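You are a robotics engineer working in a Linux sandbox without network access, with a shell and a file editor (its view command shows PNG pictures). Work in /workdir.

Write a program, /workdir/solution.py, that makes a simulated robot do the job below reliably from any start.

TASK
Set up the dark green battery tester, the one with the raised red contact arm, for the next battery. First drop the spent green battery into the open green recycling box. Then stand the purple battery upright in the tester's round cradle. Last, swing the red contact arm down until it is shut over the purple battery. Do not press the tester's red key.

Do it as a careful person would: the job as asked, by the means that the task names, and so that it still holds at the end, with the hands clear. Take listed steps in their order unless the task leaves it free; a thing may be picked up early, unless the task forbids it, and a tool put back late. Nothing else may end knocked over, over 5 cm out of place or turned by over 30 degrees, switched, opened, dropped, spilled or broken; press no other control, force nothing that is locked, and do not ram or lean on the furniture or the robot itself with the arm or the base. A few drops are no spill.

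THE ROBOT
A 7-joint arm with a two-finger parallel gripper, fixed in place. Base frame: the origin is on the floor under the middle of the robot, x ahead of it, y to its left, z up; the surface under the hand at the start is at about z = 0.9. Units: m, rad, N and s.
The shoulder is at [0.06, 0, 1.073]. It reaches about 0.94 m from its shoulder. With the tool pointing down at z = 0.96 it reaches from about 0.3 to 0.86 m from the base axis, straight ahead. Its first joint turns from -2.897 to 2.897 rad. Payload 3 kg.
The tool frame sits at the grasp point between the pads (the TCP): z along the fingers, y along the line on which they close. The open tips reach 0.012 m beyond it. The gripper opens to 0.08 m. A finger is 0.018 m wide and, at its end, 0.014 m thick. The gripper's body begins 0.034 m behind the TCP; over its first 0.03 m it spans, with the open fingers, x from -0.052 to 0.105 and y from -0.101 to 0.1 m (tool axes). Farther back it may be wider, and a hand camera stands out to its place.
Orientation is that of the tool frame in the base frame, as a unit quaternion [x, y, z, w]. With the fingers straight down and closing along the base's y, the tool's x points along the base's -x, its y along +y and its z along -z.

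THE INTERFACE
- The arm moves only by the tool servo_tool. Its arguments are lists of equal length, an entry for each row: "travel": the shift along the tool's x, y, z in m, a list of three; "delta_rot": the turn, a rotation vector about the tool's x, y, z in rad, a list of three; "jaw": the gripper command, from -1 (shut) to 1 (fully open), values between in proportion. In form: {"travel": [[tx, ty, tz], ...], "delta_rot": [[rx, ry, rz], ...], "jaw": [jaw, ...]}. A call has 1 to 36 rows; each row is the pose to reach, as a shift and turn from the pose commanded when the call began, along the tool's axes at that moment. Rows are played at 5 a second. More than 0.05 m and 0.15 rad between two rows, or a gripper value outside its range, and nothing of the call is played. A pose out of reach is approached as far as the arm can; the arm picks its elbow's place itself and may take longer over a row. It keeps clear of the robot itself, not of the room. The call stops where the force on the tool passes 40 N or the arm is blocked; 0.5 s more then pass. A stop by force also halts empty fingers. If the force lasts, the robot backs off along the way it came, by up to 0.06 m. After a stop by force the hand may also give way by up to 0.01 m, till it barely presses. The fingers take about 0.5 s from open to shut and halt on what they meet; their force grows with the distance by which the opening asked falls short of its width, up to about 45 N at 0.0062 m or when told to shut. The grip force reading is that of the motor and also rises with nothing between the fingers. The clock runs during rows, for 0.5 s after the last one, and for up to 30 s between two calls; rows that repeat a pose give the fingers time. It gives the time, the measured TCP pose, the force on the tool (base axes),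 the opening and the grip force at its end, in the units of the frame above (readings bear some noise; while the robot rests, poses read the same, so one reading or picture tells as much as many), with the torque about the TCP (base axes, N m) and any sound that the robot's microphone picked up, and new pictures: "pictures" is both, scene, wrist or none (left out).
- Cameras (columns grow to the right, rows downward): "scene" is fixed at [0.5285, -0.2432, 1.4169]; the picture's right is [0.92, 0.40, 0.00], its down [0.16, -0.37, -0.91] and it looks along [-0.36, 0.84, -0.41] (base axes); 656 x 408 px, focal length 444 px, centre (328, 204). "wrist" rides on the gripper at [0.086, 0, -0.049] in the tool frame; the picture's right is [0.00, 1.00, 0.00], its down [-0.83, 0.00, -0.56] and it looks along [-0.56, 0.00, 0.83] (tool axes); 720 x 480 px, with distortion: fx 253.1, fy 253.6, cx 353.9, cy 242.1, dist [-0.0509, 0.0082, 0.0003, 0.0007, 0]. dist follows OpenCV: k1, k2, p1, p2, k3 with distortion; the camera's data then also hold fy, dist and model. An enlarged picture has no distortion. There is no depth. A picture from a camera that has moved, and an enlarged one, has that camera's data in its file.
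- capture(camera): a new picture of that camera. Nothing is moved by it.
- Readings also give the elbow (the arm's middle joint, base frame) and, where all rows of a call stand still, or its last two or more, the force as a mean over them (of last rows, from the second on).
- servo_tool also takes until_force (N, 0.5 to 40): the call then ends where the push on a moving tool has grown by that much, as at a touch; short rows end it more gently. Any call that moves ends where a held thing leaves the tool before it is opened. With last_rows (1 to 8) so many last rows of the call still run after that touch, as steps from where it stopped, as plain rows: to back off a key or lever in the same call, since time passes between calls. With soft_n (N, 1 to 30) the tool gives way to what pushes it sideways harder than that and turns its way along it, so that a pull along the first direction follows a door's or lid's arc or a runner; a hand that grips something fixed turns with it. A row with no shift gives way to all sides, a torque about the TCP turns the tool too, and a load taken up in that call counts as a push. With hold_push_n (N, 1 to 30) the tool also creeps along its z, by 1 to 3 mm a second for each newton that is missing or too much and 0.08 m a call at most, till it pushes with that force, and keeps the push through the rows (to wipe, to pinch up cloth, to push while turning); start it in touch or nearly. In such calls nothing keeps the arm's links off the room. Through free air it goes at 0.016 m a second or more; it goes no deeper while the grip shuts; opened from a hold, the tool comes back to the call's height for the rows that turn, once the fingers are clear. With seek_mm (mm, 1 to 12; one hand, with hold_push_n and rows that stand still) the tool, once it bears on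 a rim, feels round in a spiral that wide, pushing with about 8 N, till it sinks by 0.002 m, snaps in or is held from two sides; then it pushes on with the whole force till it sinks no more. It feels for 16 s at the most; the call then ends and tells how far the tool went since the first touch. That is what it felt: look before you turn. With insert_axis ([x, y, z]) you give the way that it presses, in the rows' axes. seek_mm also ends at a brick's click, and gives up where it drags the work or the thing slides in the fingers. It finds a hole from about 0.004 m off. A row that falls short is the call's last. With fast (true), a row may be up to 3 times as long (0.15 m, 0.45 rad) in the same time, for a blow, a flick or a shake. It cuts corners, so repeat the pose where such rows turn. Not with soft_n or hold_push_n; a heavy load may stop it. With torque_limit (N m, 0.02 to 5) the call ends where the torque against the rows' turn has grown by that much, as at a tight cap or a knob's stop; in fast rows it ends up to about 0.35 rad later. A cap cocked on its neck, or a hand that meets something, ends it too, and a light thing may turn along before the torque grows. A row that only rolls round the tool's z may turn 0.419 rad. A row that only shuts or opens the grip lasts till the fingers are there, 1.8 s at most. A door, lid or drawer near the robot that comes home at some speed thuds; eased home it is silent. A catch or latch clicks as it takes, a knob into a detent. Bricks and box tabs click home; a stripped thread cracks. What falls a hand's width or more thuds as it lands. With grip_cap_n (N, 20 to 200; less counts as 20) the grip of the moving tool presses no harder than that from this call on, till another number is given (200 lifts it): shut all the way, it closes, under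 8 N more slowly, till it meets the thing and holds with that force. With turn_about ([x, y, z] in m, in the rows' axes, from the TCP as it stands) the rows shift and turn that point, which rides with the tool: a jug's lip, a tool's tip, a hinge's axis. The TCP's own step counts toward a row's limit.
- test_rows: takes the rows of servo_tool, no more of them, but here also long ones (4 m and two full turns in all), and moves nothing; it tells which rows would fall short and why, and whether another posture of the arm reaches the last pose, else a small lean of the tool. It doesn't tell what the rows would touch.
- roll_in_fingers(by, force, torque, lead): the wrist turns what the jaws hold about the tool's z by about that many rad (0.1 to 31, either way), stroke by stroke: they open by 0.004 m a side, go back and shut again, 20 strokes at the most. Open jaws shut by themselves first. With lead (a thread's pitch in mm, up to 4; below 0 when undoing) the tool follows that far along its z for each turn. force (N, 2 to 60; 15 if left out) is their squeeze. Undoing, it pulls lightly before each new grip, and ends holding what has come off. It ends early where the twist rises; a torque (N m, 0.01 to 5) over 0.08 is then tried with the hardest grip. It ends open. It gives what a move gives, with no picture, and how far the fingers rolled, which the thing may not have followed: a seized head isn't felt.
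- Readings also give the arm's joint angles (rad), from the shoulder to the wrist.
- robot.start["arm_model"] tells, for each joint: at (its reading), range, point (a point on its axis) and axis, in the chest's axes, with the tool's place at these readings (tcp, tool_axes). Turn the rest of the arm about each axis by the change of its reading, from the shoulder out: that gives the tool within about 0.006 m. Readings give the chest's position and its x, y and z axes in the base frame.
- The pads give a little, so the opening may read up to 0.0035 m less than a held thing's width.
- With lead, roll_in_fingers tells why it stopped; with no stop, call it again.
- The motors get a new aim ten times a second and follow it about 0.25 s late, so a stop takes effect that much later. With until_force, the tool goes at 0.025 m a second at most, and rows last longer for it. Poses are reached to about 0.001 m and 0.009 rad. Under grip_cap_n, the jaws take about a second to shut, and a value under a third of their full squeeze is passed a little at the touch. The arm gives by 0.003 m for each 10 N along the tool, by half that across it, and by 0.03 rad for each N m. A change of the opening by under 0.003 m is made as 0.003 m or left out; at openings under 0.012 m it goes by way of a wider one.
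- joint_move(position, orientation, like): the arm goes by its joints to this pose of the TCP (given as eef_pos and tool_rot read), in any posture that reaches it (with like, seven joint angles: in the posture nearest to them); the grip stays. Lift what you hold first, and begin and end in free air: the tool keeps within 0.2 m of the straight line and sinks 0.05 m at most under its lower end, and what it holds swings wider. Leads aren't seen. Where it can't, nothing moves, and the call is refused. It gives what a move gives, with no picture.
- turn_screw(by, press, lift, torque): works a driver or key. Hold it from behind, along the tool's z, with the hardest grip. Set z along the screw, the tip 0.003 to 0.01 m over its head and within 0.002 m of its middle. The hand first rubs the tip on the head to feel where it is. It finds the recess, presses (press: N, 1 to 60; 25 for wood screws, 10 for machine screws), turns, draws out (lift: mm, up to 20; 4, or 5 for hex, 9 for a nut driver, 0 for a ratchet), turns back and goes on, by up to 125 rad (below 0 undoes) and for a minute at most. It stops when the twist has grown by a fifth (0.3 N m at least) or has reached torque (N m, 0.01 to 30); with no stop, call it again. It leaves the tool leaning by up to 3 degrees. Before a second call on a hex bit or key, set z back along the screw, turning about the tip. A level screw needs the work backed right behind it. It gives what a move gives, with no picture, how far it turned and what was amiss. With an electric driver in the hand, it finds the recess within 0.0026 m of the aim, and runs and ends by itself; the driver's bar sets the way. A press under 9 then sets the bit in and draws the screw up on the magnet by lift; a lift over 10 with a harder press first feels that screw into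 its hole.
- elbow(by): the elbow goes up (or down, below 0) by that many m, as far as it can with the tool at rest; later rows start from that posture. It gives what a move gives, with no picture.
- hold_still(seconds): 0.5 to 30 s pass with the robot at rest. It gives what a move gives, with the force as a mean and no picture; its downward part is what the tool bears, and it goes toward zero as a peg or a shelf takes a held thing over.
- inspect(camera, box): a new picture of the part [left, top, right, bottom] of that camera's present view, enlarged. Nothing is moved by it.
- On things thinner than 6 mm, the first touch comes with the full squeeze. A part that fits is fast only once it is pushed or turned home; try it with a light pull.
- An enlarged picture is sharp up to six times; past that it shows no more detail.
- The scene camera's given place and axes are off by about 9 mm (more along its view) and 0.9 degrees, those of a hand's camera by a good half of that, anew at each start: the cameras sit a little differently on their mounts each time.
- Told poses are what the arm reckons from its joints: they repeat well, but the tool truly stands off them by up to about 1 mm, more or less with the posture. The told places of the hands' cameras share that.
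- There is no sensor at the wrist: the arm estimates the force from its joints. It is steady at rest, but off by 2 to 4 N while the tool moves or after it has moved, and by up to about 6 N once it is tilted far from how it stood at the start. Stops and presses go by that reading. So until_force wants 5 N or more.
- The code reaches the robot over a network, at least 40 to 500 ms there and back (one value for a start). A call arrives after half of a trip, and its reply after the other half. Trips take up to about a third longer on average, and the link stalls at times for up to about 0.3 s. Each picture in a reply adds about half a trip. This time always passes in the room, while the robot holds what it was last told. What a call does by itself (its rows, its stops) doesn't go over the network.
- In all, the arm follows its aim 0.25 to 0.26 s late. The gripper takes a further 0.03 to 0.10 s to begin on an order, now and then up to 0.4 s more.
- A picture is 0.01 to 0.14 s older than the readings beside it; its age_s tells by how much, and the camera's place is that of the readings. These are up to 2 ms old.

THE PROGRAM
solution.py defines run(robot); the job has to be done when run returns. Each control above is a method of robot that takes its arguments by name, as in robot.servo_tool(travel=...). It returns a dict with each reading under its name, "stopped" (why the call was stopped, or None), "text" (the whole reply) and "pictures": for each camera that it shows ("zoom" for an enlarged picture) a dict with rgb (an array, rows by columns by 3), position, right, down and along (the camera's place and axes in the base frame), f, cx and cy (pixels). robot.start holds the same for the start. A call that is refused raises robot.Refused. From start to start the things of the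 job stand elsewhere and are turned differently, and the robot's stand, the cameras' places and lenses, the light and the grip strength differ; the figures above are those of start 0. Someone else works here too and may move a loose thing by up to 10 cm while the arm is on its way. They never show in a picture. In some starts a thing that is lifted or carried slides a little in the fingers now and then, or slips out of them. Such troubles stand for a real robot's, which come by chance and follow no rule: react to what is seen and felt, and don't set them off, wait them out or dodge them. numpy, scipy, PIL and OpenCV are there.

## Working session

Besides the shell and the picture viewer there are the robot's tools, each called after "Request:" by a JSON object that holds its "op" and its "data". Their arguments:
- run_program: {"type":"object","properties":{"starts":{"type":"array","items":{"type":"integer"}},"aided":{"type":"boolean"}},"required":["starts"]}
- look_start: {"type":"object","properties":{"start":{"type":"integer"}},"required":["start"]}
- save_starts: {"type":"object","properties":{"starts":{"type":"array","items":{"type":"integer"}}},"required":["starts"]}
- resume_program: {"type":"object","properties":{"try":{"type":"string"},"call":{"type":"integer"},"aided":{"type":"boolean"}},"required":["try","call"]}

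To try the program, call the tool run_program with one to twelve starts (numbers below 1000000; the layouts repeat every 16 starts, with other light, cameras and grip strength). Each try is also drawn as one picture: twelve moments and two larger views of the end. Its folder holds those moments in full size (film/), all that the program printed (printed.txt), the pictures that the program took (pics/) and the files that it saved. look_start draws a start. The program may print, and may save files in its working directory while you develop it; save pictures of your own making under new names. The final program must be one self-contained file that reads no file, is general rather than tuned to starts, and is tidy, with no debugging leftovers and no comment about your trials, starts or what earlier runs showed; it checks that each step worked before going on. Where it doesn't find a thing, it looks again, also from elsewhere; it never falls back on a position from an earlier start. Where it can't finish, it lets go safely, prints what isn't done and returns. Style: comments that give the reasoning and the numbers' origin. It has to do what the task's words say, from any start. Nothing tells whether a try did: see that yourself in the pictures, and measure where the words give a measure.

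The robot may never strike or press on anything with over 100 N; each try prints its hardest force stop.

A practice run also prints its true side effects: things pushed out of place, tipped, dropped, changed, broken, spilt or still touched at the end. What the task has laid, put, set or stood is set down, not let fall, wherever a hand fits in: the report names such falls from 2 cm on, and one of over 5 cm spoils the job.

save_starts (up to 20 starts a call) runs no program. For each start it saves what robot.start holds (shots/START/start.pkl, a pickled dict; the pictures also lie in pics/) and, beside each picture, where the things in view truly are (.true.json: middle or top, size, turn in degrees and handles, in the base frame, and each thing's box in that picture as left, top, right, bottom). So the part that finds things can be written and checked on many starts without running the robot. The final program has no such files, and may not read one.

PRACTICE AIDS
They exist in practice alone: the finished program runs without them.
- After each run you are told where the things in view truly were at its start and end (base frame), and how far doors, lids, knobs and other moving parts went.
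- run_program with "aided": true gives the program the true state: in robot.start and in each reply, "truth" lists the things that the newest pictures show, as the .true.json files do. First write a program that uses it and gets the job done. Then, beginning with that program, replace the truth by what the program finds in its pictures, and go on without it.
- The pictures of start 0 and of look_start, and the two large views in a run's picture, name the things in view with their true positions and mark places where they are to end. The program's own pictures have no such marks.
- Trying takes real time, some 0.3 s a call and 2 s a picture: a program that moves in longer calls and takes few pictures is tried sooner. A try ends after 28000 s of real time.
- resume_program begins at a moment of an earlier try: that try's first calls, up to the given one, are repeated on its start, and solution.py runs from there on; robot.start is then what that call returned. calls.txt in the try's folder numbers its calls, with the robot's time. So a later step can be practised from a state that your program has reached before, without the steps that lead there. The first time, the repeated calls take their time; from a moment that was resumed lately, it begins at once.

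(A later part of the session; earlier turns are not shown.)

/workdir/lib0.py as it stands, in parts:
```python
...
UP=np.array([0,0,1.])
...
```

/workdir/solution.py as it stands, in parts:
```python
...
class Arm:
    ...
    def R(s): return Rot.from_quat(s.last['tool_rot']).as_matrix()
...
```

View /workdir/v/a.png

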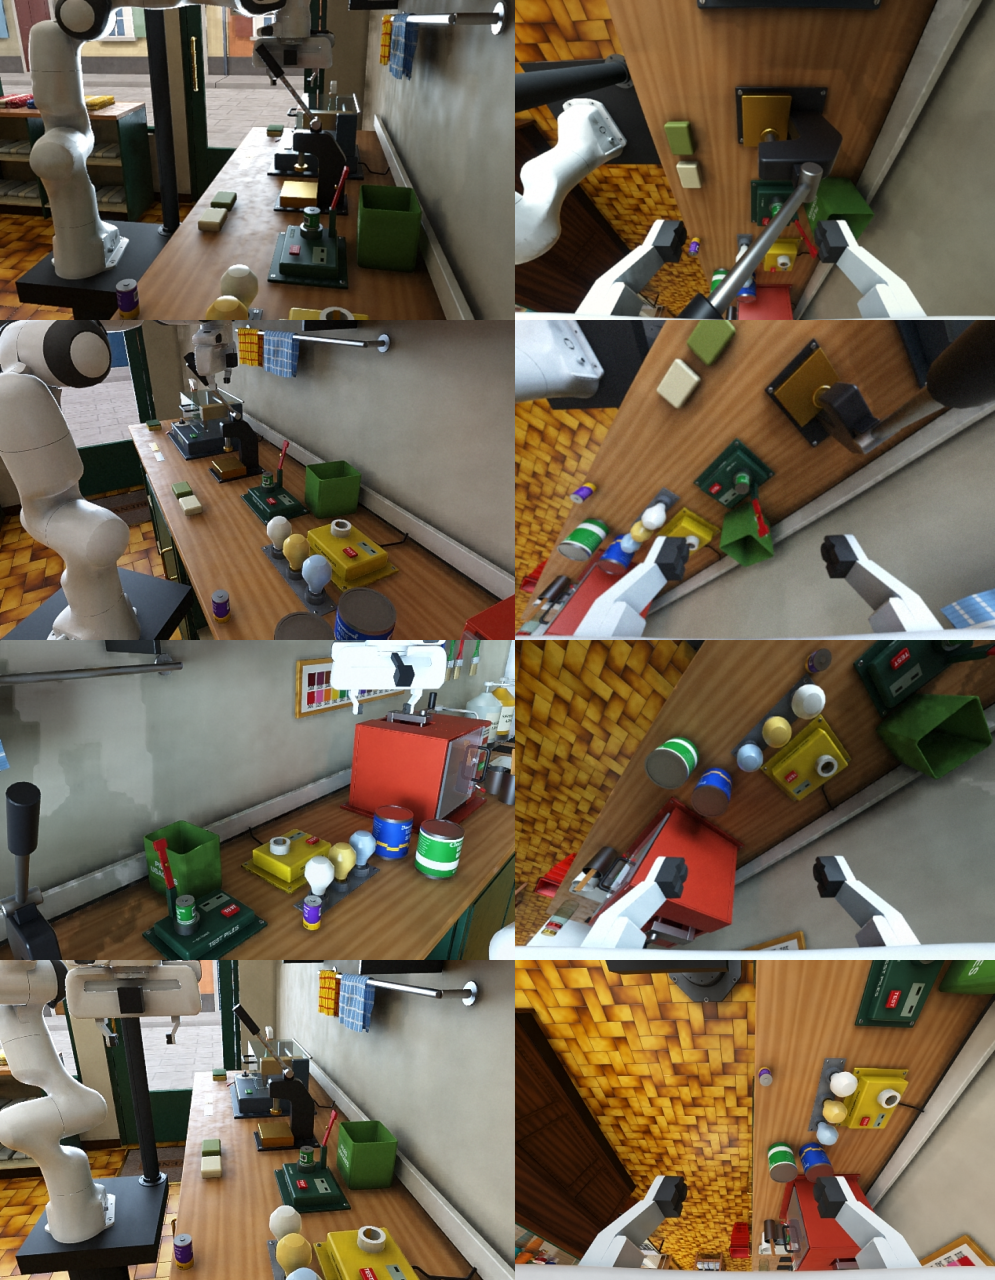

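```bash
cd /workdir; mkdir -p src; cat > src/10_camera.py <<'E'


# ---------------------------------------------------------------- cameras and colours

def spin(angle):
    """Rotation about the vertical."""
    c, s = np.cos(angle), np.sin(angle)
    return np.array([[c, -s, 0.0], [s, c, 0.0], [0.0, 0.0, 1.0]])


def unit(vectors):
    return vectors / (np.linalg.norm(vectors, axis=-1, keepdims=True) + 1e-12)


def wrapped(angle):
    return (angle + np.pi) % (2 * np.pi) - np.pi


def grid(*axes):
    """All combinations of the given coordinates, one to a row."""
    return np.stack(np.meshgrid(*axes, indexing="ij"), -1).reshape(-1, len(axes)).astype(float)


class Picture:
    """One picture, with its colour masks and edge channels worked out on demand."""

    def __init__(self, data):
        self.data = data
        self.rgb = cv2.GaussianBlur(data["rgb"].astype(np.float32), (0, 0), 0.7)
        self.layers = {}

    def layer(self, name):
        if name not in self.layers:
            self.layers[name] = self.work_out(name).astype(np.float32)
        return self.layers[name]

    def work_out(self, name):
        red, green, blue = np.moveaxis(self.rgb, -1, 0)
        if name == "brightness":
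            return self.rgb.mean(-1)
        if name == "purpleness":
            return blue - green
        if name == "greenness":
            return green - np.maximum(red, blue)
        hue, saturation, value = np.moveaxis(cv2.cvtColor(self.rgb, cv2.COLOR_RGB2HSV), -1, 0)
        low, high, least_saturation, least_value = COLOURS[name]
        return ((hue - low) % 360 <= high - low) & (saturation >= least_saturation) & (value >= least_value)

    def read(self, name, pixels):
        """The layer at these pixels; NaN outside the picture."""
        layer = self.layer(name)
        x, y = np.nan_to_num(np.moveaxis(pixels, -1, 0), nan=-9.0)
        return ndimage.map_coordinates(layer, [y, x], order=1, cval=np.nan)

    def blobs(self, name, least_area):
        """The pixels (column, row) of each patch of a colour, largest first."""
        labels, count = ndimage.label(self.layer(name))
        sizes = np.bincount(labels.ravel())[1:]
        order = [k for k in np.argsort(-sizes)[:40] if sizes[k] >= least_area]
        return [np.argwhere(labels == k + 1)[:, ::-1].astype(float) for k in order]


class View:
    """A picture with its camera placed in a frame (x, y, heading in the base frame).

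    mount corrects the camera's told place: a shift and a turn in its own axes.
    """

    def __init__(self, picture, frame=(0.0, 0.0, 0.0), mount=np.zeros(6)):
        data = picture.data
        self.picture = picture
        told = np.column_stack([data["right"], data["down"], data["along"]])
        back = spin(-frame[2])
        self.place = back @ (data["position"] + told @ mount[:3] - [frame[0], frame[1], 0.0])
        self.axes = back @ told @ Rotation.from_rotvec(mount[3:]).as_matrix()
        self.focal = np.array([data["f"], data.get("fy", data["f"])])
        self.centre = np.array([data["cx"], data["cy"]]) - PIXEL_CENTRE
        self.distortion = np.asarray(data.get("dist", np.zeros(5)), float)

    def project(self, points):
        local = (points - self.place) @ self.axes
        depth = np.where(local[..., 2] > 0.01, local[..., 2], np.nan)
        x, y = local[..., 0] / depth, local[..., 1] / depth
        k1, k2, p1, p2, k3 = self.distortion
        r2 = x * x + y * y
        radial = 1 + r2 * (k1 + r2 * (k2 + r2 * k3))
        bent = np.stack([x * radial + 2 * p1 * x * y + p2 * (r2 + 2 * x * x),
                         y * radial + p1 * (r2 + 2 * y * y) + 2 * p2 * x * y], -1)
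        return self.centre + self.focal * bent

    def on_level(self, pixels, height):
        """Where the rays through these pixels meet the level plane at that height."""
        flat = (np.reshape(pixels, (-1, 1, 2)) - self.centre) / self.focal
        flat = cv2.undistortPoints(flat, np.eye(3), self.distortion)[:, 0]
        rays = np.column_stack([flat, np.ones(len(flat))]) @ self.axes.T
        fall = np.where(rays[:, 2] < -0.02, rays[:, 2], np.nan)
        return self.place + rays * ((height - self.place[2]) / fall)[:, None]

    def shows(self, name, points):
        return self.picture.read(name, self.project(points))

    def share(self, name, points, unseen=0.5):
        """The share of the points (last but one axis) that show a colour."""
        return np.nan_to_num(self.shows(name, points), nan=unseen).mean(-1)


def placed(points, poses):
    """Model points put at each of the poses (x, y, heading)."""
    x, y, heading = np.atleast_2d(poses).T[:, :, None]
    c, s = np.cos(heading), np.sin(heading)
    return np.stack([x + c * points[:, 0] - s * points[:, 1],
                     y + s * points[:, 0] + c * points[:, 1],
                     0 * x + points[:, 2]], -1)


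def climb(score, pose, steps, rounds=4):
    """Grid search round a pose, with the steps halved in each round."""
    offsets = grid(*[[0, -1, 1, -2, 2]] * len(pose)) * steps
    for k in range(rounds):
        poses = pose + offsets / 2 ** k
        scores = score(poses)
        # A flat top is common with colour masks: take its middle.
        pose = poses[scores >= scores.max() - 0.003].mean(0)
    return pose, float(score(pose[None])[0])


def find_edges(view, channel, points, tangents, inwards, reach):
    """Look across each model edge, up to reach (m), for the steepest rise of a channel.

    Returns which points found an edge, the edges' pixels and their normals.
    """
    pixels = view.project(points)
    along = unit(view.project(points + 1e-4 * tangents) - pixels)
    normals = along[:, ::-1] * [1, -1]
    normals *= np.sign(np.sum(normals * (view.project(points + 1e-4 * inwards) - pixels), 1))[:, None]
    span = max(2.0, reach * view.focal[0] / np.median(np.linalg.norm(points - view.place, axis=1)))
    steps = np.arange(-np.ceil(span) - 1, np.ceil(span) + 1.1, 0.5)
    lines = pixels[:, None] + steps[:, None] * normals[:, None]
    profiles = np.mean([view.picture.read(channel, lines + k * along[:, None]) for k in (-1, 0, 1)], 0)
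    slopes = np.nan_to_num(ndimage.gaussian_filter1d(profiles, 1.2, axis=1, order=1, mode="nearest"))
    best = 1 + np.argmax((slopes * (1 - 0.4 * (steps / steps[-1]) ** 2))[:, 1:-1], 1)
    before, peak, after = (slopes[np.arange(len(best)), best + k] for k in (-1, 0, 1))
    offsets = steps[best] + 0.25 * np.clip((before - after) / np.minimum(before - 2 * peak + after, -1e-6), -2, 2)
    found = (peak > max(0.5, 0.3 * np.percentile(peak, 75))) & (np.abs(offsets) < span)
    return found, (pixels + offsets[:, None] * normals)[found], normals[found]


def misses(view, points, pixels, normals):
    """How far (px) the projected model points lie from the edges found for them."""
    return np.nan_to_num(np.sum((view.project(points) - pixels) * normals, 1), nan=30.0)


def solve(residuals, start, spread):
    """Robust least squares; residuals in pixels, spread is each unknown's prior uncertainty."""
    start, spread = np.asarray(start, float), np.asarray(spread, float)

    def with_prior(scaled):
        # The Cauchy loss is applied by hand so that the prior stays quadratic.
        r = residuals(start + scaled * spread)
        return np.concatenate([np.sign(r) * np.sqrt(np.log1p(r * r)), scaled])

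    return start + spread * least_squares(with_prior, np.zeros(len(start)), max_nfev=40).x
E
cat > src/00_head.py <<'E'
"""Change the battery in the dark green tester."""

import cv2
import numpy as np
from scipy import ndimage
from scipy.optimize import least_squares
from scipy.spatial.transform import Rotation

PIXEL_CENTRE = 0.5
COLOURS = {
    "red": (342, 373, 0.45, 30),
    "dark green": (115, 205, 0.18, 6),
    "box green": (78, 122, 0.40, 6),
    "label green": (116, 150, 0.56, 30),
    "purple": (245, 305, 0.32, 20),
    "yellow": (33, 60, 0.68, 40),
}
E
cat > src/20_tester.py <<'E'


# ---------------------------------------------------------------- finding the tester

COUNTER, DECK, KEY_TOP = 0.9, 0.935, 0.946
KEY = np.array([-0.028, -0.080])
PANEL = (0.010, 0.037, -0.111, -0.049)
WINDOWS = [(0.025, 0.032, -0.1045, -0.0895), (0.025, 0.032, -0.0705, -0.0555)]
PIVOT = np.array([0.043, 0.0, 1.004])
RAISED = np.radians(105)

def arm_point(angle, radius):
    """A point on the contact arm's middle line; angle 0 is level, over the cradle."""
    return PIVOT + np.multiply.outer(radius, [-np.cos(angle), 0.0, np.sin(angle)])


def tester_score(view, poses):
    """How well the tester's colours fit at each pose (x, y, heading of its back), 0 to 1."""
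    def share(name, points, unseen=0.5):
        return view.share(name, placed(points, poses), unseen)

    key = grid(KEY[0] + np.array([-0.008, 0.008]), KEY[1] + np.linspace(-0.012, 0.012, 4), [KEY_TOP])
    deck = np.vstack([grid([-0.048, -0.02, 0.0, 0.02, 0.048], [-0.04], [DECK]),
                      grid([-0.05, -0.002, 0.048], [-0.06, -0.085, -0.11], [DECK]),
                      grid([-0.07], [-0.11, -0.07, -0.03, 0.0, 0.025], [COUNTER + 0.004]),
                      grid([-0.05, -0.03], [0.028], [DECK])])
    around = np.vstack([grid([-0.09], np.linspace(-0.13, 0.05, 6), [COUNTER]),
                        grid([-0.07, -0.03, 0.01], [-0.148, 0.066], [COUNTER])])
    arm = arm_point(RAISED, np.linspace(0.015, 0.085, 8))
    panel = grid([0.0145, 0.019], np.linspace(-0.106, -0.054, 5), [DECK])
    light = [np.nan_to_num(view.shows("brightness", placed(p, poses)), nan=40.0) for p in (panel, deck)]
    pale = (light[0] > 1.4 * np.median(light[1], axis=1, keepdims=True) + 3).mean(1)
    return (2 * share("red", key, 0.0) + 3 * share("dark green", deck) + 2 * (1 - share("dark green", around))
            + 1.5 * share("red", arm) + 1.5 * pale) / 10


def spot_tester(view):
    """The best tester pose in a picture and its score; every key-sized red patch is tried."""
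    best = (None, 0.0)
    headings = np.radians(np.arange(0, 360, 6))
    for blob in view.picture.blobs("red", 8):
        points = view.on_level(blob, KEY_TOP)[:, :2]
        key = points.mean(0)
        if not (np.linalg.norm(key - view.place[:2]) < 2.5 and 0.004 < points.std(0).max() < 0.04):
            continue
        poses = np.array([[*(key - spin(h)[:2, :2] @ KEY), h] for h in headings])
        scores = tester_score(view, poses)
        if scores.max() > 0.5:
            found = climb(lambda p: tester_score(view, p), poses[np.argmax(scores)], [0.005, 0.005, 0.05])
            best = max(best, found, key=lambda f: f[1])
    return best


def rectangle_edges(bounds, height, spacing, brighter_inside):
    """Points, tangents and directions towards the bright side on a level rectangle."""
    u0, u1, v0, v1 = bounds
    corners = np.array([[u0, v0, height], [u1, v0, height], [u1, v1, height], [u0, v1, height]])
    rows = []
    for a, b in zip(corners, np.roll(corners, -1, 0)):
        tangent = unit(b - a)
        inward = np.cross([0, 0, 1], tangent) * (1 if brighter_inside else -1)
        count = max(2, round(np.linalg.norm(b - a) / spacing))
        rows += [(point, tangent, inward) for point in np.linspace(a + 0.002 * tangent, b - 0.002 * tangent, count)]
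    return np.array(rows)


def panel_edges():
    return np.concatenate([rectangle_edges(PANEL, DECK, 0.003, True)]
                          + [rectangle_edges(window, DECK, 0.003, False) for window in WINDOWS])


def trace_panel(picture, frame, mount):
    """Edges of the tester's pale panel in a close picture, or None.

    The panel is printed flat, so its outline is the same from every side and in every light.
    """
    frame, score = climb(lambda p: tester_score(View(picture, mount=mount), p), frame, [0.005, 0.005, 0.02])
    if score < 0.7:
        return None
    points, tangents, inwards = panel_edges().transpose(1, 0, 2)
    for reach in (0.006, 0.003, 0.002, 0.0012):
        # The small windows could be mistaken for the outline until the fit is close.
        use = np.flatnonzero(np.arange(len(points)) < (len(points) if reach < 0.003 else 60))
        found, pixels, normals = find_edges(View(picture, frame, mount), "brightness",
                                            points[use], tangents[use], inwards[use], reach)
        seen = points[use][found]
        fit = solve(lambda x: misses(View(picture, x[:3], mount), seen + [0, 0, x[3]], pixels, normals),
                    [*frame, 0.0], [0.01, 0.01, 0.1, 0.01])
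        frame, points = fit[:3], points + [0, 0, fit[3]]
    error = misses(View(picture, frame, mount), seen + [0, 0, fit[3]], pixels, normals)
    if np.sum(np.abs(error) < 1.0) < 0.6 * len(points):
        return None
    seen[:, 2] = DECK
    return picture, seen, pixels, normals
E
cat > build.sh <<'E'
#!/bin/bash
# build.sh [dev]: assemble solution.py from src; "dev" appends the recording wrapper
cd /workdir; cat src/*.py > core.py; cp core.py solution.py
[ "$1" = dev ] && cat devtail.py >> solution.py
python3 -m py_compile solution.py
E
chmod +x build.sh; cat src/*.py > core.py
cat > t_spot.py <<'E'
from crops import *
import core as S,time,sys
t0=time.time()
for s in range(56):
    d=pickle.load(open(f'shots/{s}/start.pkl','rb')); c,R=frame(s); h=np.arctan2(R[1,0],R[0,0]); o=[]
    for cam in ['wrist','scene']:
        p,sc=S.spot_tester(S.View(S.Picture(d['pictures'][cam])))
        o.append('%.2f '%sc+('none' if p is None else '%4.0f %4.0f %4.0f'%(*((p[:2]-c[:2])@R[:2,:2]*1000),np.degrees(S.wrapped(p[2]-h)))))
    print('%2d'%s,' | '.join(o),end='\n' if s%2 else '   ##   ')
print((time.time()-t0)/112)
E
python3 t_spot.py
```

```text
 0 1.00    1   -8   -0 | 0.95   10   -6   -0   ##    1 1.00    7   -2   -3 | 0.93    9    3   -3
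 2 0.97   -7    6    1 | 0.84    6  -38   -3   ##    3 0.88    4    0    1 | 0.84  -40   46    7
 4 0.99   -2    1    1 | 0.97   12   -9   -2   ##    5 0.99    2   -4   -1 | 0.88    1   18   -1
 6 1.00   -2   -6   -0 | 0.83    8   18    6   ##    7 0.90   -4    9   -2 | 0.71   -3   10    2
 8 1.00    3   -9   -1 | 0.79  -10  -15   -1   ##    9 0.98   -2   -3   -1 | 0.87   -3    0   -0
10 1.00   -3    3   -1 | 0.91   -8  -11   -2   ##   11 0.98   -8   -6   -0 | 0.83   -1   36  -12
12 0.95   -4    1   -3 | 0.95    9  -25    2   ##   13 0.98    5   -3   -4 | 0.83  -32  -53   -3
14 1.00   12    7   -2 | 0.90   27   -5   -2   ##   15 1.00    9    7   -1 | 0.84  -21   -4   10
16 1.00   -6    6    0 | 0.92  -19  -15   -3   ##   17 0.85   -0    5   -0 | 0.95   22  -24    5
18 0.95    7   -3   -1 | 0.61  -28 -183 -166   ##   19 0.87    4    9    1 | 0.96   29  -18   -2
20 0.94    3   12   -3 | 0.92  -23   -2   -4   ##   21 1.00    9   -0   -3 | 0.73   -6    6   -2
22 0.82   -7   -9    4 | 0.94  -11   -2    1   ##   23 0.96    8   -8   -1 | 0.75    1  -13   -0
24 0.98   -0   -4   -1 | 0.88  -29   12    8   ##   25 0.98    0    3   -1 | 0.91   -1   -7    0
26 0.85   -1   -3    0 | 0.95   11   -4   -0   ##   27 0.95    6   -1   -5 | 0.83  -32   33   15
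28 0.99    7  -11   -3 | 0.97    3    6   -1   ##   29 0.99    9    6   -0 | 0.77   18  -29   -0
30 1.00   -5   -7   -2 | 0.86    9    2   -7   ##   31 0.99   -4   -2    0 | 0.83    1   21    0
32 0.99   -8  -12   -0 | 0.92  -13   -2   -3   ##   33 0.93    2    4   -0 | 0.93  -17    5   -1
34 0.77    3   -4   -6 | 0.80    5    2   -1   ##   35 1.00   -6    7   -1 | 0.83  -10  -11    7
36 0.95   -2    3   -1 | 0.87    0  -22   -2   ##   37 0.97    6   -6   -3 | 0.89   13    9   -1
38 0.99   -3   -0    1 | 0.92  -18    9   -0   ##   39 0.91    3    1   -3 | 0.00 none
40 0.99   -2    5   -0 | 0.80  -23   18   -7   ##   41 0.98   -5    2   -0 | 0.93   16  -21   -4
42 0.84    4    2   -0 | 0.64   10   -9   -0   ##   43 0.98    1   -1   -1 | 0.91    2   10   -2
44 0.96    9    7   -1 | 0.87  -29   54   16   ##   45 0.95    1   -6   -1 | 0.88  -15   17   20
46 0.88   -1  -10    0 | 0.96   -9   -6   -3   ##   47 0.94    4   -5   -0 | 0.79  -20  -37    0
48 0.98   -3  -14   -1 | 0.89  -40    8   14   ##   49 0.95   -2    4   -1 | 0.83  -34   26   16
50 0.96   -1   -1   -2 | 0.67  -11  -19   -4   ##   51 0.78    9    9   -2 | 0.92   -4   43   -1
52 0.96    5    2   -3 | 0.93   -9  -32   -3   ##   53 1.00    4   10   -1 | 0.90   -9  -15   -3
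54 1.00   -2    2   -3 | 0.90   -3  -24    0   ##   55 0.98    1    2   -1 | 0.98    9  -18   -1
0.04507496527263096
```

```bash
cd /workdir; cat > t_cal.py <<'E'
import core as S,numpy as np,pickle,glob
from scipy.optimize import least_squares
np.set_printoptions(precision=2,suppress=True,linewidth=200)
def exact(c,h):
    uv=S.spin(-h)[:2,:2]@c[:2]; uv=np.array([round((uv[0]-0.018)/0.05)*0.05+0.018,round(uv[1],2)])
    return np.array([*(S.spin(h)[:2,:2]@uv),h])
if __name__=='__main__':
  data=[]
  for r in ['003_start0','004_start1','004_start5','004_start8']:
    L=pickle.load(open(f'runs/{r}/log.pkl','rb')); fr=exact(*L[0]['frame']); tr=[]
    for e in L:
        if e['tag'] in('over','calA','calB','calC','calD','end','end2'):
            t=S.trace_panel(S.Picture(e['pic']),fr+[0.004,-0.003,0.02],np.zeros(6)); print(e['tag'],None if t is None else len(t[1]),end='; ')
            if t: tr.append(t)
    print(); data.append((fr,tr))
  E=S.panel_edges()
  def edge_id(P):
    idx=[np.argmin(np.linalg.norm(E[:,0,:2]-p[:2],axis=1)) for p in P]
    key=[(int(abs(E[i,2,1])>0.5),round(float(E[i,0,int(abs(E[i,2,1])>0.5)]),4)) for i in idx]; return key
  keys=sorted({k for fr,tr in data for t in tr for k in edge_id(t[1])}); print(keys)
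  ids=[[np.array([keys.index(k) for k in edge_id(t[1])]) for t in tr] for fr,tr in data]
  ax=np.array([k[0] for k in keys])
  def res(x):
    out=[]
    for j,(fr,tr) in enumerate(data):
        m=x[len(keys)+1+7*j:][:7]
        for t,i in zip(tr,ids[j]):
            P=t[1].copy(); P[np.arange(len(P)),ax[i]]+=x[i]*1e-3; P[:,2]+=x[len(keys)]*1e-3
            out.append(S.misses(S.View(t[0],fr,m[:6]*1e-3),P,t[2],t[3])+m[6])
    return np.concatenate(out+[x*0.02])
  r=least_squares(res,np.zeros(len(keys)+1+7*len(data)),loss='soft_l1',f_scale=0.5)
  print([(k,round(k[1]*1000+d,2)) for k,d in zip(keys,r.x)],'dz',r.x[len(keys)]); print(r.x[len(keys)+1:].reshape(-1,7)); print('rms',np.sqrt(np.mean(r.fun**2)))
E
python3 t_cal.py
```

```text
over 88; calA 88; calB 88; calC 88; calD 88; end 88; 
over 88; calA 88; calB 88; calC 88; calD 88; end 88; end2 88; 
over 88; calA 88; calB 88; calC 88; calD 88; end 88; end2 88; 
over 88; calA 88; calB 88; calC 88; calD 88; end 88; end2 88; 
[(0, 0.01), (0, 0.025), (0, 0.032), (0, 0.037), (1, -0.111), (1, -0.1045), (1, -0.0895), (1, -0.0705), (1, -0.0555), (1, -0.049)]
[((0, 0.01), np.float64(6.85)), ((0, 0.025), np.float64(21.85)), ((0, 0.032), np.float64(28.62)), ((0, 0.037), np.float64(32.76)), ((1, -0.111), np.float64(-109.9)), ((1, -0.1045), np.float64(-103.74)), ((1, -0.0895), np.float64(-89.35)), ((1, -0.0705), np.float64(-70.21)), ((1, -0.0555), np.float64(-55.84)), ((1, -0.049), np.float64(-50.08))] dz 0.2991522168603127
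[[  3.13  -3.12   5.17   5.38   1.92   6.11  -0.11]
 [ -1.31  -0.83  -1.84  -2.36   0.77 -12.5   -0.19]
 [  4.69  -3.43   3.99  -1.75  -5.18   0.91  -0.12]
 [  1.97  -6.36   0.2    3.47   6.11  -2.15  -0.13]]
rms 0.15762455857589835
```

```bash
cd /workdir; sed -i 's/ - PIXEL_CENTRE//; /^PIXEL_CENTRE/d' src/00_head.py src/10_camera.py
python3 - <<'E'
s=open('/workdir/src/20_tester.py').read()
s=s.replace("PANEL = (0.010, 0.037, -0.111, -0.049)","PANEL = (0.0069, 0.0329, -0.110, -0.050)\nPANEL_TOP = 0.9353")
s=s.replace("[(0.025, 0.032, -0.1045, -0.0895), (0.025, 0.032, -0.0705, -0.0555)]","[(0.0219, 0.0287, -0.1039, -0.0895), (0.0219, 0.0287, -0.0704, -0.0560)]")
s=s.replace("rectangle_edges(PANEL, DECK,","rectangle_edges(PANEL, PANEL_TOP,").replace("rectangle_edges(window, DECK,","rectangle_edges(window, PANEL_TOP,").replace("seen[:, 2] = DECK","seen[:, 2] = PANEL_TOP")
s=s.replace("panel = grid([0.0145, 0.019]","panel = grid([0.012, 0.017]")
s=s.replace('''    points, tangents, inwards = panel_edges().transpose(1, 0, 2)
''','''    outline = rectangle_edges(PANEL, PANEL_TOP, 0.003, True)
    windows = [rectangle_edges(window, PANEL_TOP, 0.003, False) for window in WINDOWS]
    rise = np.zeros(3)
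''')
i=s.index("        use = np.flat"); j=s.index("    if np.sum(np.abs(error)")
s=s[:i]+'''        points, tangents, inwards = np.concatenate([outline] + windows * (reach < 0.003)).transpose(1, 0, 2)
        found, pixels, normals = find_edges(View(picture, frame, mount), "brightness",
                                            points + rise, tangents, inwards, reach)
        # The height is left free, as the camera's told place may be off along its view.
        fit = solve(lambda x: misses(View(picture, x[:3], mount), points[found] + x[3] * UP, pixels, normals),
                    [*frame, rise[2]], [0.01, 0.01, 0.1, 0.01])
        frame, rise = fit[:3], fit[3] * UP
    error = misses(View(picture, frame, mount), points[found] + rise, pixels, normals)
    if np.sum(np.abs(error) < 1.0) < 0.6 * len(points):
        return None
    return picture, points[found], pixels, normals


def calibrate(traces, frame):
    """The tester's pose and the hand camera's mount error that explain all traces together."""
    def residuals(frame, mount, traces):
        return np.concatenate([misses(View(picture, frame, mount), *edges) for picture, *edges in traces])

    # Priors: the mount is off by some 5 mm and half a degree (robot's data sheet).
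    fit = solve(lambda x: residuals(x[:3], x[3:], traces), [*frame, 0, 0, 0, 0, 0, 0],
                [0.05, 0.05, 0.2] + [0.005] * 3 + [0.009] * 3)
    frame, mount = fit[:3], fit[3:]
    error = np.median(np.abs(residuals(frame, mount, traces)))
    # The arm's own error (up to 1 mm) depends on its posture, so the last view, taken in
    # the posture of the work at the cradle, has the last word on the place.
    place = solve(lambda x: residuals([*x, frame[2]], mount, traces[-1:]), frame[:2], [0.002, 0.002])
    return np.array([*place, frame[2]]), mount, error
'''
i=s.index("def panel_edges"); j=s.index("def trace_panel")
s=s[:i]+s[j:]
s=s.replace("np.cross([0, 0, 1], tangent)","np.cross(UP, tangent)")
open('/workdir/src/20_tester.py','w').write(s)
E
echo 'UP = np.array([0.0, 0.0, 1.0])' >> src/00_head.py
cat > src/30_things.py <<'E'


# ---------------------------------------------------------------- finding the other things

RADIUS, LENGTH = 0.0165, 0.060
LABELS = {"purple": (-0.013, 0.025), "label green": (-0.010, 0.025)}
BOX_HALF = np.array([0.065, 0.055, 0.065])
PADDLE_HALF = np.array([0.010, 0.012, 0.005])
PADDLE_RADIUS = 0.080


def outline_score(view, colour, points, inwards, margins, counts=1.0):
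    """The share of an outline that has the colour just inside it and not just outside."""
    hits = 0.0
    for margin in margins:
        inside = np.nan_to_num(view.shows(colour, points + margin * inwards), nan=0.3)
        outside = np.nan_to_num(view.shows(colour, points - margin * inwards), nan=0.0)
        hits = hits + inside * (1 - outside) / len(margins)
    counts = counts * np.ones_like(hits)
    return np.sum(hits * counts, -1) / np.sum(counts, -1)


def block_score(view, colour, middles, axes, half, margins):
    """outline_score for the silhouettes of blocks (axes: one matrix of columns for each)."""
    eyes = np.einsum("nij,ni->nj", axes, view.place - middles)
    points, inwards, counts = [], [], []
    for along in range(3):
        a, b = (along + 1) % 3, (along + 2) % 3
        for sign_a, sign_b, part in grid([-1, 1], [-1, 1], np.linspace(-0.8, 0.8, 7)):
            corner = np.roll([0.0, sign_a, sign_b], along)
            points.append(np.roll([part, sign_a, sign_b], along) * half)
            inwards.append(-unit(corner))
            # An edge is on the silhouette where just one of its two faces is seen.
            counts.append((sign_a * eyes[:, a] > half[a]) != (sign_b * eyes[:, b] > half[b]))
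    points, inwards = (np.einsum("nij,mj->nmi", axes, np.array(x)) for x in (points, inwards))
    return outline_score(view, colour, middles[:, None] + points, inwards, margins, np.array(counts).T + 1e-9)


def box_score(view, poses):
    middles = np.column_stack([poses[:, :2], np.full(len(poses), COUNTER + BOX_HALF[2])])
    axes = np.array([spin(heading) for heading in poses[:, 2]])
    return block_score(view, "box green", middles, axes, BOX_HALF, (0.004, 0.009, 0.018))


def spot_box(view):
    """The recycling box's pose (u, v, heading) and its score."""
    best = (None, 0.0)
    for blob in view.picture.blobs("box green", 400)[:3]:
        middle = view.on_level(blob.mean(0), COUNTER + 1.3 * BOX_HALF[2])[0, :2]
        if not np.linalg.norm(middle - view.place[:2]) < 1.5:
            continue
        shifts = np.arange(-0.075, 0.076, 0.015)
        poses = grid(middle[0] + shifts, middle[1] + shifts, np.radians(np.arange(0, 180, 15)))
        for k in np.argsort(-box_score(view, poses))[:3]:
            found = climb(lambda p: box_score(view, p), poses[k], [0.005, 0.005, 0.09], 3)
            best = max(best, found, key=lambda f: f[1])
    return best


def arm_angle(views):
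    """The contact arm's angle, from where its paddle shows, and the score of that fit."""
    angles = np.radians(np.arange(-5, 112, 0.5))
    middles = np.array([arm_point(angle, PADDLE_RADIUS) for angle in angles])
    axes = Rotation.from_rotvec(np.outer(angles, [0, 1, 0])).as_matrix()
    scores = np.mean([block_score(view, "red", middles, axes, PADDLE_HALF, (0.001, 0.002, 0.004))
                      for view in views], 0)
    return angles[np.argmax(scores)], scores.max()


class Battery:
    """A battery's middle and its axis, which points to the plus pole."""

    def __init__(self, middle, axis=UP):
        self.middle, self.axis = np.array(middle, float), unit(np.array(axis, float))

    @property
    def foot(self):
        return self.middle - self.axis * LENGTH / 2

    @property
    def tilt(self):
        return np.arccos(np.clip(self.axis[2], -1, 1))

    def near(self, other, distance):
        return np.linalg.norm(self.middle - other.middle) < distance and abs(self.axis @ other.axis) > 0.98


def label_outline(eye, middles, axes, band):
    """The outline of a band round each cylinder: two straight sides and two arcs.

    Returns points, tangents and inward directions, each of shape (cylinders, points, 3).
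    """
    middles, axes = middles[:, None], axes[:, None]
    offset = eye - middles
    offset = offset - np.sum(offset * axes, -1, keepdims=True) * axes
    front, side = unit(offset), unit(np.cross(axes, offset))
    graze = np.arccos(np.minimum(RADIUS / (np.linalg.norm(offset, axis=-1, keepdims=True) + 1e-9), 1.0))
    count = 14
    heights, across = np.linspace(band[0] + 0.002, band[1] - 0.002, count), np.linspace(-0.75, 0.75, count)
    ones = np.ones(count)
    turn = np.concatenate([-ones, ones, across, across])[:, None] * graze
    height = np.concatenate([heights, heights, band[0] * ones, band[1] * ones])[:, None]
    end = np.repeat([0.0, 0.0, 1.0, -1.0], count)[:, None]
    outward = np.cos(turn) * front + np.sin(turn) * side
    return (middles + height * axes + RADIUS * outward,
            np.where(end == 0, axes, np.cross(axes, outward)),
            np.where(end == 0, -outward, end * axes))


def battery_score(view, colour, middles, axes):
    points, _, inwards = label_outline(view.place, middles, axes, LABELS[colour])
    score = outline_score(view, colour, points, inwards, (0.002, 0.0045))
    if colour == "purple":
        # The yellow band at its foot tells which way round it is.
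        band, _, inwards = label_outline(view.place, middles, axes, (-0.025, -0.017))
        score = 0.85 * score + 0.15 * view.share("yellow", band[:, 28:])
    return score


def resting(poses, level, lying):
    """Middles and axes of batteries that stand at (u, v) or lie at (u, v, heading) on a level."""
    ones = np.ones(len(poses))
    if not lying:
        return np.column_stack([poses[:, :2], ones * (level + LENGTH / 2)]), np.outer(ones, UP)
    return (np.column_stack([poses[:, :2], ones * (level + RADIUS)]),
            np.column_stack([np.cos(poses[:, 2]), np.sin(poses[:, 2]), 0 * ones]))


def over_deck(point):
    return -0.06 < point[0] < 0.06 and -0.12 < point[1] < 0.04


def spot_battery(view, colour):
    """The best fitting battery of a colour, standing or lying on counter or tester, and its score."""
    best = (None, 0.0)
    for blob in view.picture.blobs(colour, 25)[:6]:
        for level, lying in [(level, lying) for level in (COUNTER, DECK) for lying in (False, True)]:
            middle = view.on_level(blob.mean(0), level + (RADIUS if lying else 0.036))[0]
            size = np.sqrt(len(blob)) * np.linalg.norm(middle - view.place) / view.focal[0]
            if not (np.linalg.norm(middle[:2]) < 0.8 and 0.008 < size < 0.06):
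                continue

            def score(poses):
                return battery_score(view, colour, *resting(poses, level, lying))

            shifts = np.arange(-0.024, 0.025, 0.006)
            headings = [np.radians(np.arange(0, 360, 20))] * lying
            poses = grid(middle[0] + shifts, middle[1] + shifts, *headings)
            pose, fit = climb(score, poses[np.argmax(score(poses))], [0.002, 0.002] + [0.12] * lying, 3)
            if over_deck(pose) == (level == DECK) and fit > best[1]:
                best = Battery(*(x[0] for x in resting(pose[None], level, lying))), fit
    return best


def refine_battery(view, colour, battery, shift, slide, tilt):
    """Fit a battery's label to the picture's edges; returns it with its score.

    shift (across its axis), slide (along it) and tilt say how far it may be from the guess.
    """
    channel = "purpleness" if colour == "purple" else "greenness"
    first = unit(np.cross(battery.axis, view.place - battery.middle))
    axes = np.column_stack([first, np.cross(battery.axis, first), battery.axis])

    def posed(x):
        return Battery(battery.middle + axes @ x[:3], axes @ [x[3], x[4], 1.0])

    def outline(x):
        guess = posed(x)
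        parts = label_outline(view.place, guess.middle[None], guess.axis[None], LABELS[colour])
        return [part[0] for part in parts]

    fit = np.zeros(5)
    for reach in (0.005, 0.003, 0.0015):
        points, tangents, inwards = outline(fit)
        found, pixels, normals = find_edges(view, channel, points, tangents, inwards, reach)
        fit = solve(lambda x: misses(view, outline(x)[0][found], pixels, normals),
                    np.zeros(5), [shift, shift, slide, tilt, tilt])
    result = posed(fit)
    return result, float(battery_score(view, colour, result.middle[None], result.axis[None])[0])
E
cat src/*.py > core.py; cat > t_things.py <<'E'
import core as S,numpy as np,pickle,cv2,time
from t_cal import exact
np.set_printoptions(precision=1,suppress=True,linewidth=200)
ims=[]
for r in ['003_start0','004_start1','004_start5','004_start8']:
    L=pickle.load(open(f'runs/{r}/log.pkl','rb')); fr=exact(*L[0]['frame'])
    tr=[S.trace_panel(S.Picture(e['pic']),fr+[0.004,-0.003,0.02],np.zeros(6)) for e in L if e['tag'] in('over','calA','calB','calC','calD')]
    f,m,err=S.calibrate(tr,fr+[0.005,0.005,0.03]); print(r,'frame err',(f-fr)*1000,'mount',m*1000,round(err,2))
    B=lambda p:S.spin(-fr[2])@(np.array(p)-[fr[0],fr[1],0])
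    for e in L:
        if e['cam']!='wrist': continue
        V=S.View(S.Picture(e['pic']),f,m); T=e['truth']; o=e['tag']
        if e['tag'] in('over','calA','calC','near_box','over_box','in_box','dropped2') and r[-1] in '05':
            t0=time.time(); p,sc=S.spot_box(V); b=[t for t in T if 'recyc' in t['name']][0]
            print('  box',o,round(sc,2),None if p is None else ((p[:2]-B(b['centre'])[:2])*1000,round((np.degrees(p[2]+fr[2])-b['yaw']+90)%180-90)),round(time.time()-t0,1))
        if e['tag'] in('search','pre_purple','at_purple','loaded','end') and r[-1] in '058':
            t0=time.time(); b,sc=S.spot_battery(V,'purple')
            if b is None: print('  none',o); continue
            tt=min([B(t['centre']) for t in T if t['name']=='battery'],key=lambda c:np.linalg.norm(c-b.middle))
            b2,s2=S.refine_battery(V,'purple',b,0.005,0.005,0.1)
            print('  bat',o,round(sc,2),(b.middle-tt)*1000,round(np.degrees(b.tilt)),'ref',round(s2,2),(b2.middle-tt)*1000,round(np.degrees(b2.tilt),1),round(time.time()-t0,1))
        if e['tag'] in('loaded','end','end2') and r[-1] in '05':
            a,sc=S.arm_angle([V]); print('  arm',o,round(np.degrees(a),1),round(sc,2),[t['now'] for t in T if 'contact' in t['name']])
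E
python3 t_things.py
```

```text
003_start0 frame err [-0.3  0.6 -1.5] mount [ 3.5 -3.2  5.7  2.8  3.9  5.1] 0.08
  box over 0.88 (array([2.9, 0. ]), 2) 0.2
  box calA 0.8 (array([4.3, 1.4]), 1) 0.3
  box calC 0.89 (array([ 6.9, -1. ]), 1) 0.3
  box near_box 0.6 (array([1.7, 1.5]), -2) 0.3
  box over_box 0.86 (array([2.7, 0.7]), 0) 0.1
  box dropped2 0.92 (array([1.8, 1.5]), -1) 0.4
  bat search 0.53 [ 0.1 -0.6  0. ] 0 ref 0.51 [-0.9  1.2  6.7] 0.5 0.1
  bat pre_purple 0.89 [-1.6  0.1  0. ] 0 ref 0.86 [-1.4 -2.3  1.7] 1.0 0.2
  bat at_purple 0.97 [-0.2  1.6  0. ] 0 ref 0.92 [-1.1 -2.6  0.1] 0.8 0.1
  bat loaded 0.71 [-3.5  1.   0. ] 0 ref 0.77 [-4.   0.7 -1.8] 7.6 0.2
  arm loaded 55.5 0.3 [105.0]
  bat end 0.67 [-5.9 -0.8  0. ] 0 ref 0.66 [-2.7 -0.6 -1.4] 2.6 0.2
  arm end 4.0 0.6 [2.8]
004_start1 frame err [ 0.1  0.2 -4.5] mount [-1.7 -0.3 -2.  -2.8  3.6 -8.5] 0.15
004_start5 frame err [ 0.4  0.  -3.7] mount [ 3.9 -3.1  3.9 -3.6 -1.1  1.8] 0.09
  box over 0.96 (array([1.6, 0.6]), 1) 0.1
  box calA 0.84 (array([3.4, 0.7]), 1) 0.1
  box calC 0.9 (array([ 1.1, -3.9]), -7) 0.1
  box near_box 0.88 (array([3.7, 0. ]), 1) 0.1
  box over_box 0.94 (array([4.8, 0.9]), 0) 0.3
  box dropped2 0.99 (array([2. , 1.1]), -1) 0.3
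  bat search 0.7 [ 0.9 -1.6  0. ] 0 ref 0.68 [0.7 1.3 5.6] 1.1 0.1
  bat pre_purple 0.84 [ 0.5 -3.4  0. ] 0 ref 0.81 [0.4 0.6 3.5] 4.8 0.2
  bat pre_purple 0.83 [-0.2 -3.3  0. ] 0 ref 0.8 [0.2 0.2 3.5] 3.3 0.2
  bat pre_purple 0.82 [-0.2 -2.4  0. ] 0 ref 0.8 [ 0.3 -0.1  3. ] 2.9 0.2
  bat at_purple 0.88 [-0.1 -4.2  0. ] 0 ref 0.85 [ 0.4 -0.5  0.6] 0.1 0.2
  bat loaded 0.63 [ 20.6   6.  -13.5] 90 ref 0.52 [ 25.8   3.  -17. ] 88.8 0.2
  arm loaded 74.0 0.3 [105.0]
  bat end 0.45 [-6.1  0.2  0. ] 0 ref 0.41 [-7.6 -1.4  1.6] 6.6 0.2
  arm end 2.0 0.66 [1.4]
  arm end2 2.0 0.59 [1.4]
004_start8 frame err [-0.6 -0.6  3.4] mount [ 2.3 -6.4  0.1  2.4  6.7 -1.4] 0.1
  bat search 0.26 [-3.1  1.4  0. ] 0 ref 0.22 [-1.3  0.7  4.9] 0.9 0.1
  bat pre_purple 0.9 [ 0.7 -0.1  0. ] 0 ref 0.88 [-1.8  1.5  3.1] 3.5 0.2
  bat at_purple 0.97 [ 1.3 -1.3  0. ] 0 ref 0.9 [-1.7  1.4  0.4] 0.9 0.1
  bat loaded 0.64 [ 3.7 -0.1  0. ] 0 ref 0.64 [-0.8  0.2  4. ] 6.0 0.1
  bat end 0.5 [-6.1 -1.   0. ] 0 ref 0.58 [-3.8 -0.9 -0.7] 7.8 0.2
```

```bash
cd /workdir; cat > t_lab.py <<'E'
import core as S,numpy as np,pickle,cv2,time
from t_cal import exact
np.set_printoptions(precision=2,suppress=True,linewidth=200)
ims=[]
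for r in ['003_start0','004_start1','004_start5','004_start8']:
    L=pickle.load(open(f'runs/{r}/log.pkl','rb')); fr=exact(*L[0]['frame'])
    tr=[S.trace_panel(S.Picture(e['pic']),fr+[0.004,-0.003,0.02],np.zeros(6)) for e in L if e['tag'] in('over','calA','calB','calC','calD')]
    f,m,err=S.calibrate(tr,fr+[0.005,0.005,0.03])
    B=lambda p:S.spin(-fr[2])@(np.array(p)-[fr[0],fr[1],0])
    for e in L:
        if e['cam']!='wrist': continue
        V=S.View(S.Picture(e['pic']),f,m); T=e['truth']; o=e['tag']
        if o in('pre_purple','at_purple','over_cradle') and r[-1]!='1': col='purple'; ch='purpleness'; band=(-0.015,0.025)
        elif o in('lift_green','over_box') and r[-1] in '08': col='label green'; ch='greenness'; band=(-0.010,0.025)
        else: continue
        cs=[B(t['centre']) for t in T if t['name']=='battery']; mid=min(cs,key=lambda c:np.linalg.norm(c-B(e['p'])))
        if o=='over_box': continue
        x=np.array([0,0,*band,0.0165])
        def out(x):
            S.RADIUS=x[4]; return [a[0] for a in S.label_outline(V.place,(mid+[x[0],x[1],0])[None],S.UP[None],x[2:4])]
        x0=x.copy()
        for reach in (0.005,0.003,0.0015):
            P,Tn,I=out(x); fo,px,n=S.find_edges(V,ch,P,Tn,I,reach)
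            x=S.solve(lambda x:S.misses(V,out(x)[0][fo],px,n),x0,[0.0006,0.0006,0.01,0.01,0.002])
        print(r,o,x*1000,fo.sum(),np.median(np.abs(S.misses(V,out(x)[0][fo],px,n))).round(2))
        if r[-1] in '05' and len(ims)<8:
            q=V.project(mid); im=cv2.resize(e['pic']['rgb'][:,:,::-1],None,fx=2,fy=2,interpolation=cv2.INTER_CUBIC)
            for a in px: cv2.circle(im,tuple(((a+.25)*2).round().astype(int)),1,(0,255,255),-1)
            ims.append(cv2.getRectSubPix(im,(340,460),tuple(q*2+[0,30])))
cv2.imwrite('v/a.png',np.vstack([np.hstack(ims[:4]),np.hstack(ims[4:8])]))
E
python3 t_lab.py
```

```text
003_start0 lift_green [ 0.01  0.47 -9.83 25.31 16.64] 42 0.22
003_start0 pre_purple [ -0.38   0.14 -13.85  24.52  16.92] 55 0.08
003_start0 at_purple [ -0.1    0.03 -14.49  25.28  16.96] 48 0.07
003_start0 over_cradle [ -0.     0.01 -14.94  24.94  16.82] 38 0.57
004_start5 pre_purple [ 0.46  0.11 -9.75 26.14 16.67] 54 0.23
004_start5 pre_purple [ 0.18  0.01 -9.32 26.59 16.61] 55 0.21
004_start5 pre_purple [ 0.28  0.01 -9.45 26.46 16.56] 55 0.2
004_start5 at_purple [ 0.41  0.03 -9.87 25.64 16.45] 51 0.14
004_start5 over_cradle [  0.02   0.4  -10.81  25.31  16.93] 44 0.44
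004_start8 lift_green [ 0.01  0.22 -9.16 25.62 16.55] 41 0.17
004_start8 pre_purple [ -0.13  -0.14 -11.65  24.79  16.91] 53 0.13
004_start8 at_purple [ -0.14  -0.13 -11.33  25.13  16.94] 48 0.14
004_start8 over_cradle [ -0.01  -0.3  -11.36  24.7   16.82] 38 0.13
```

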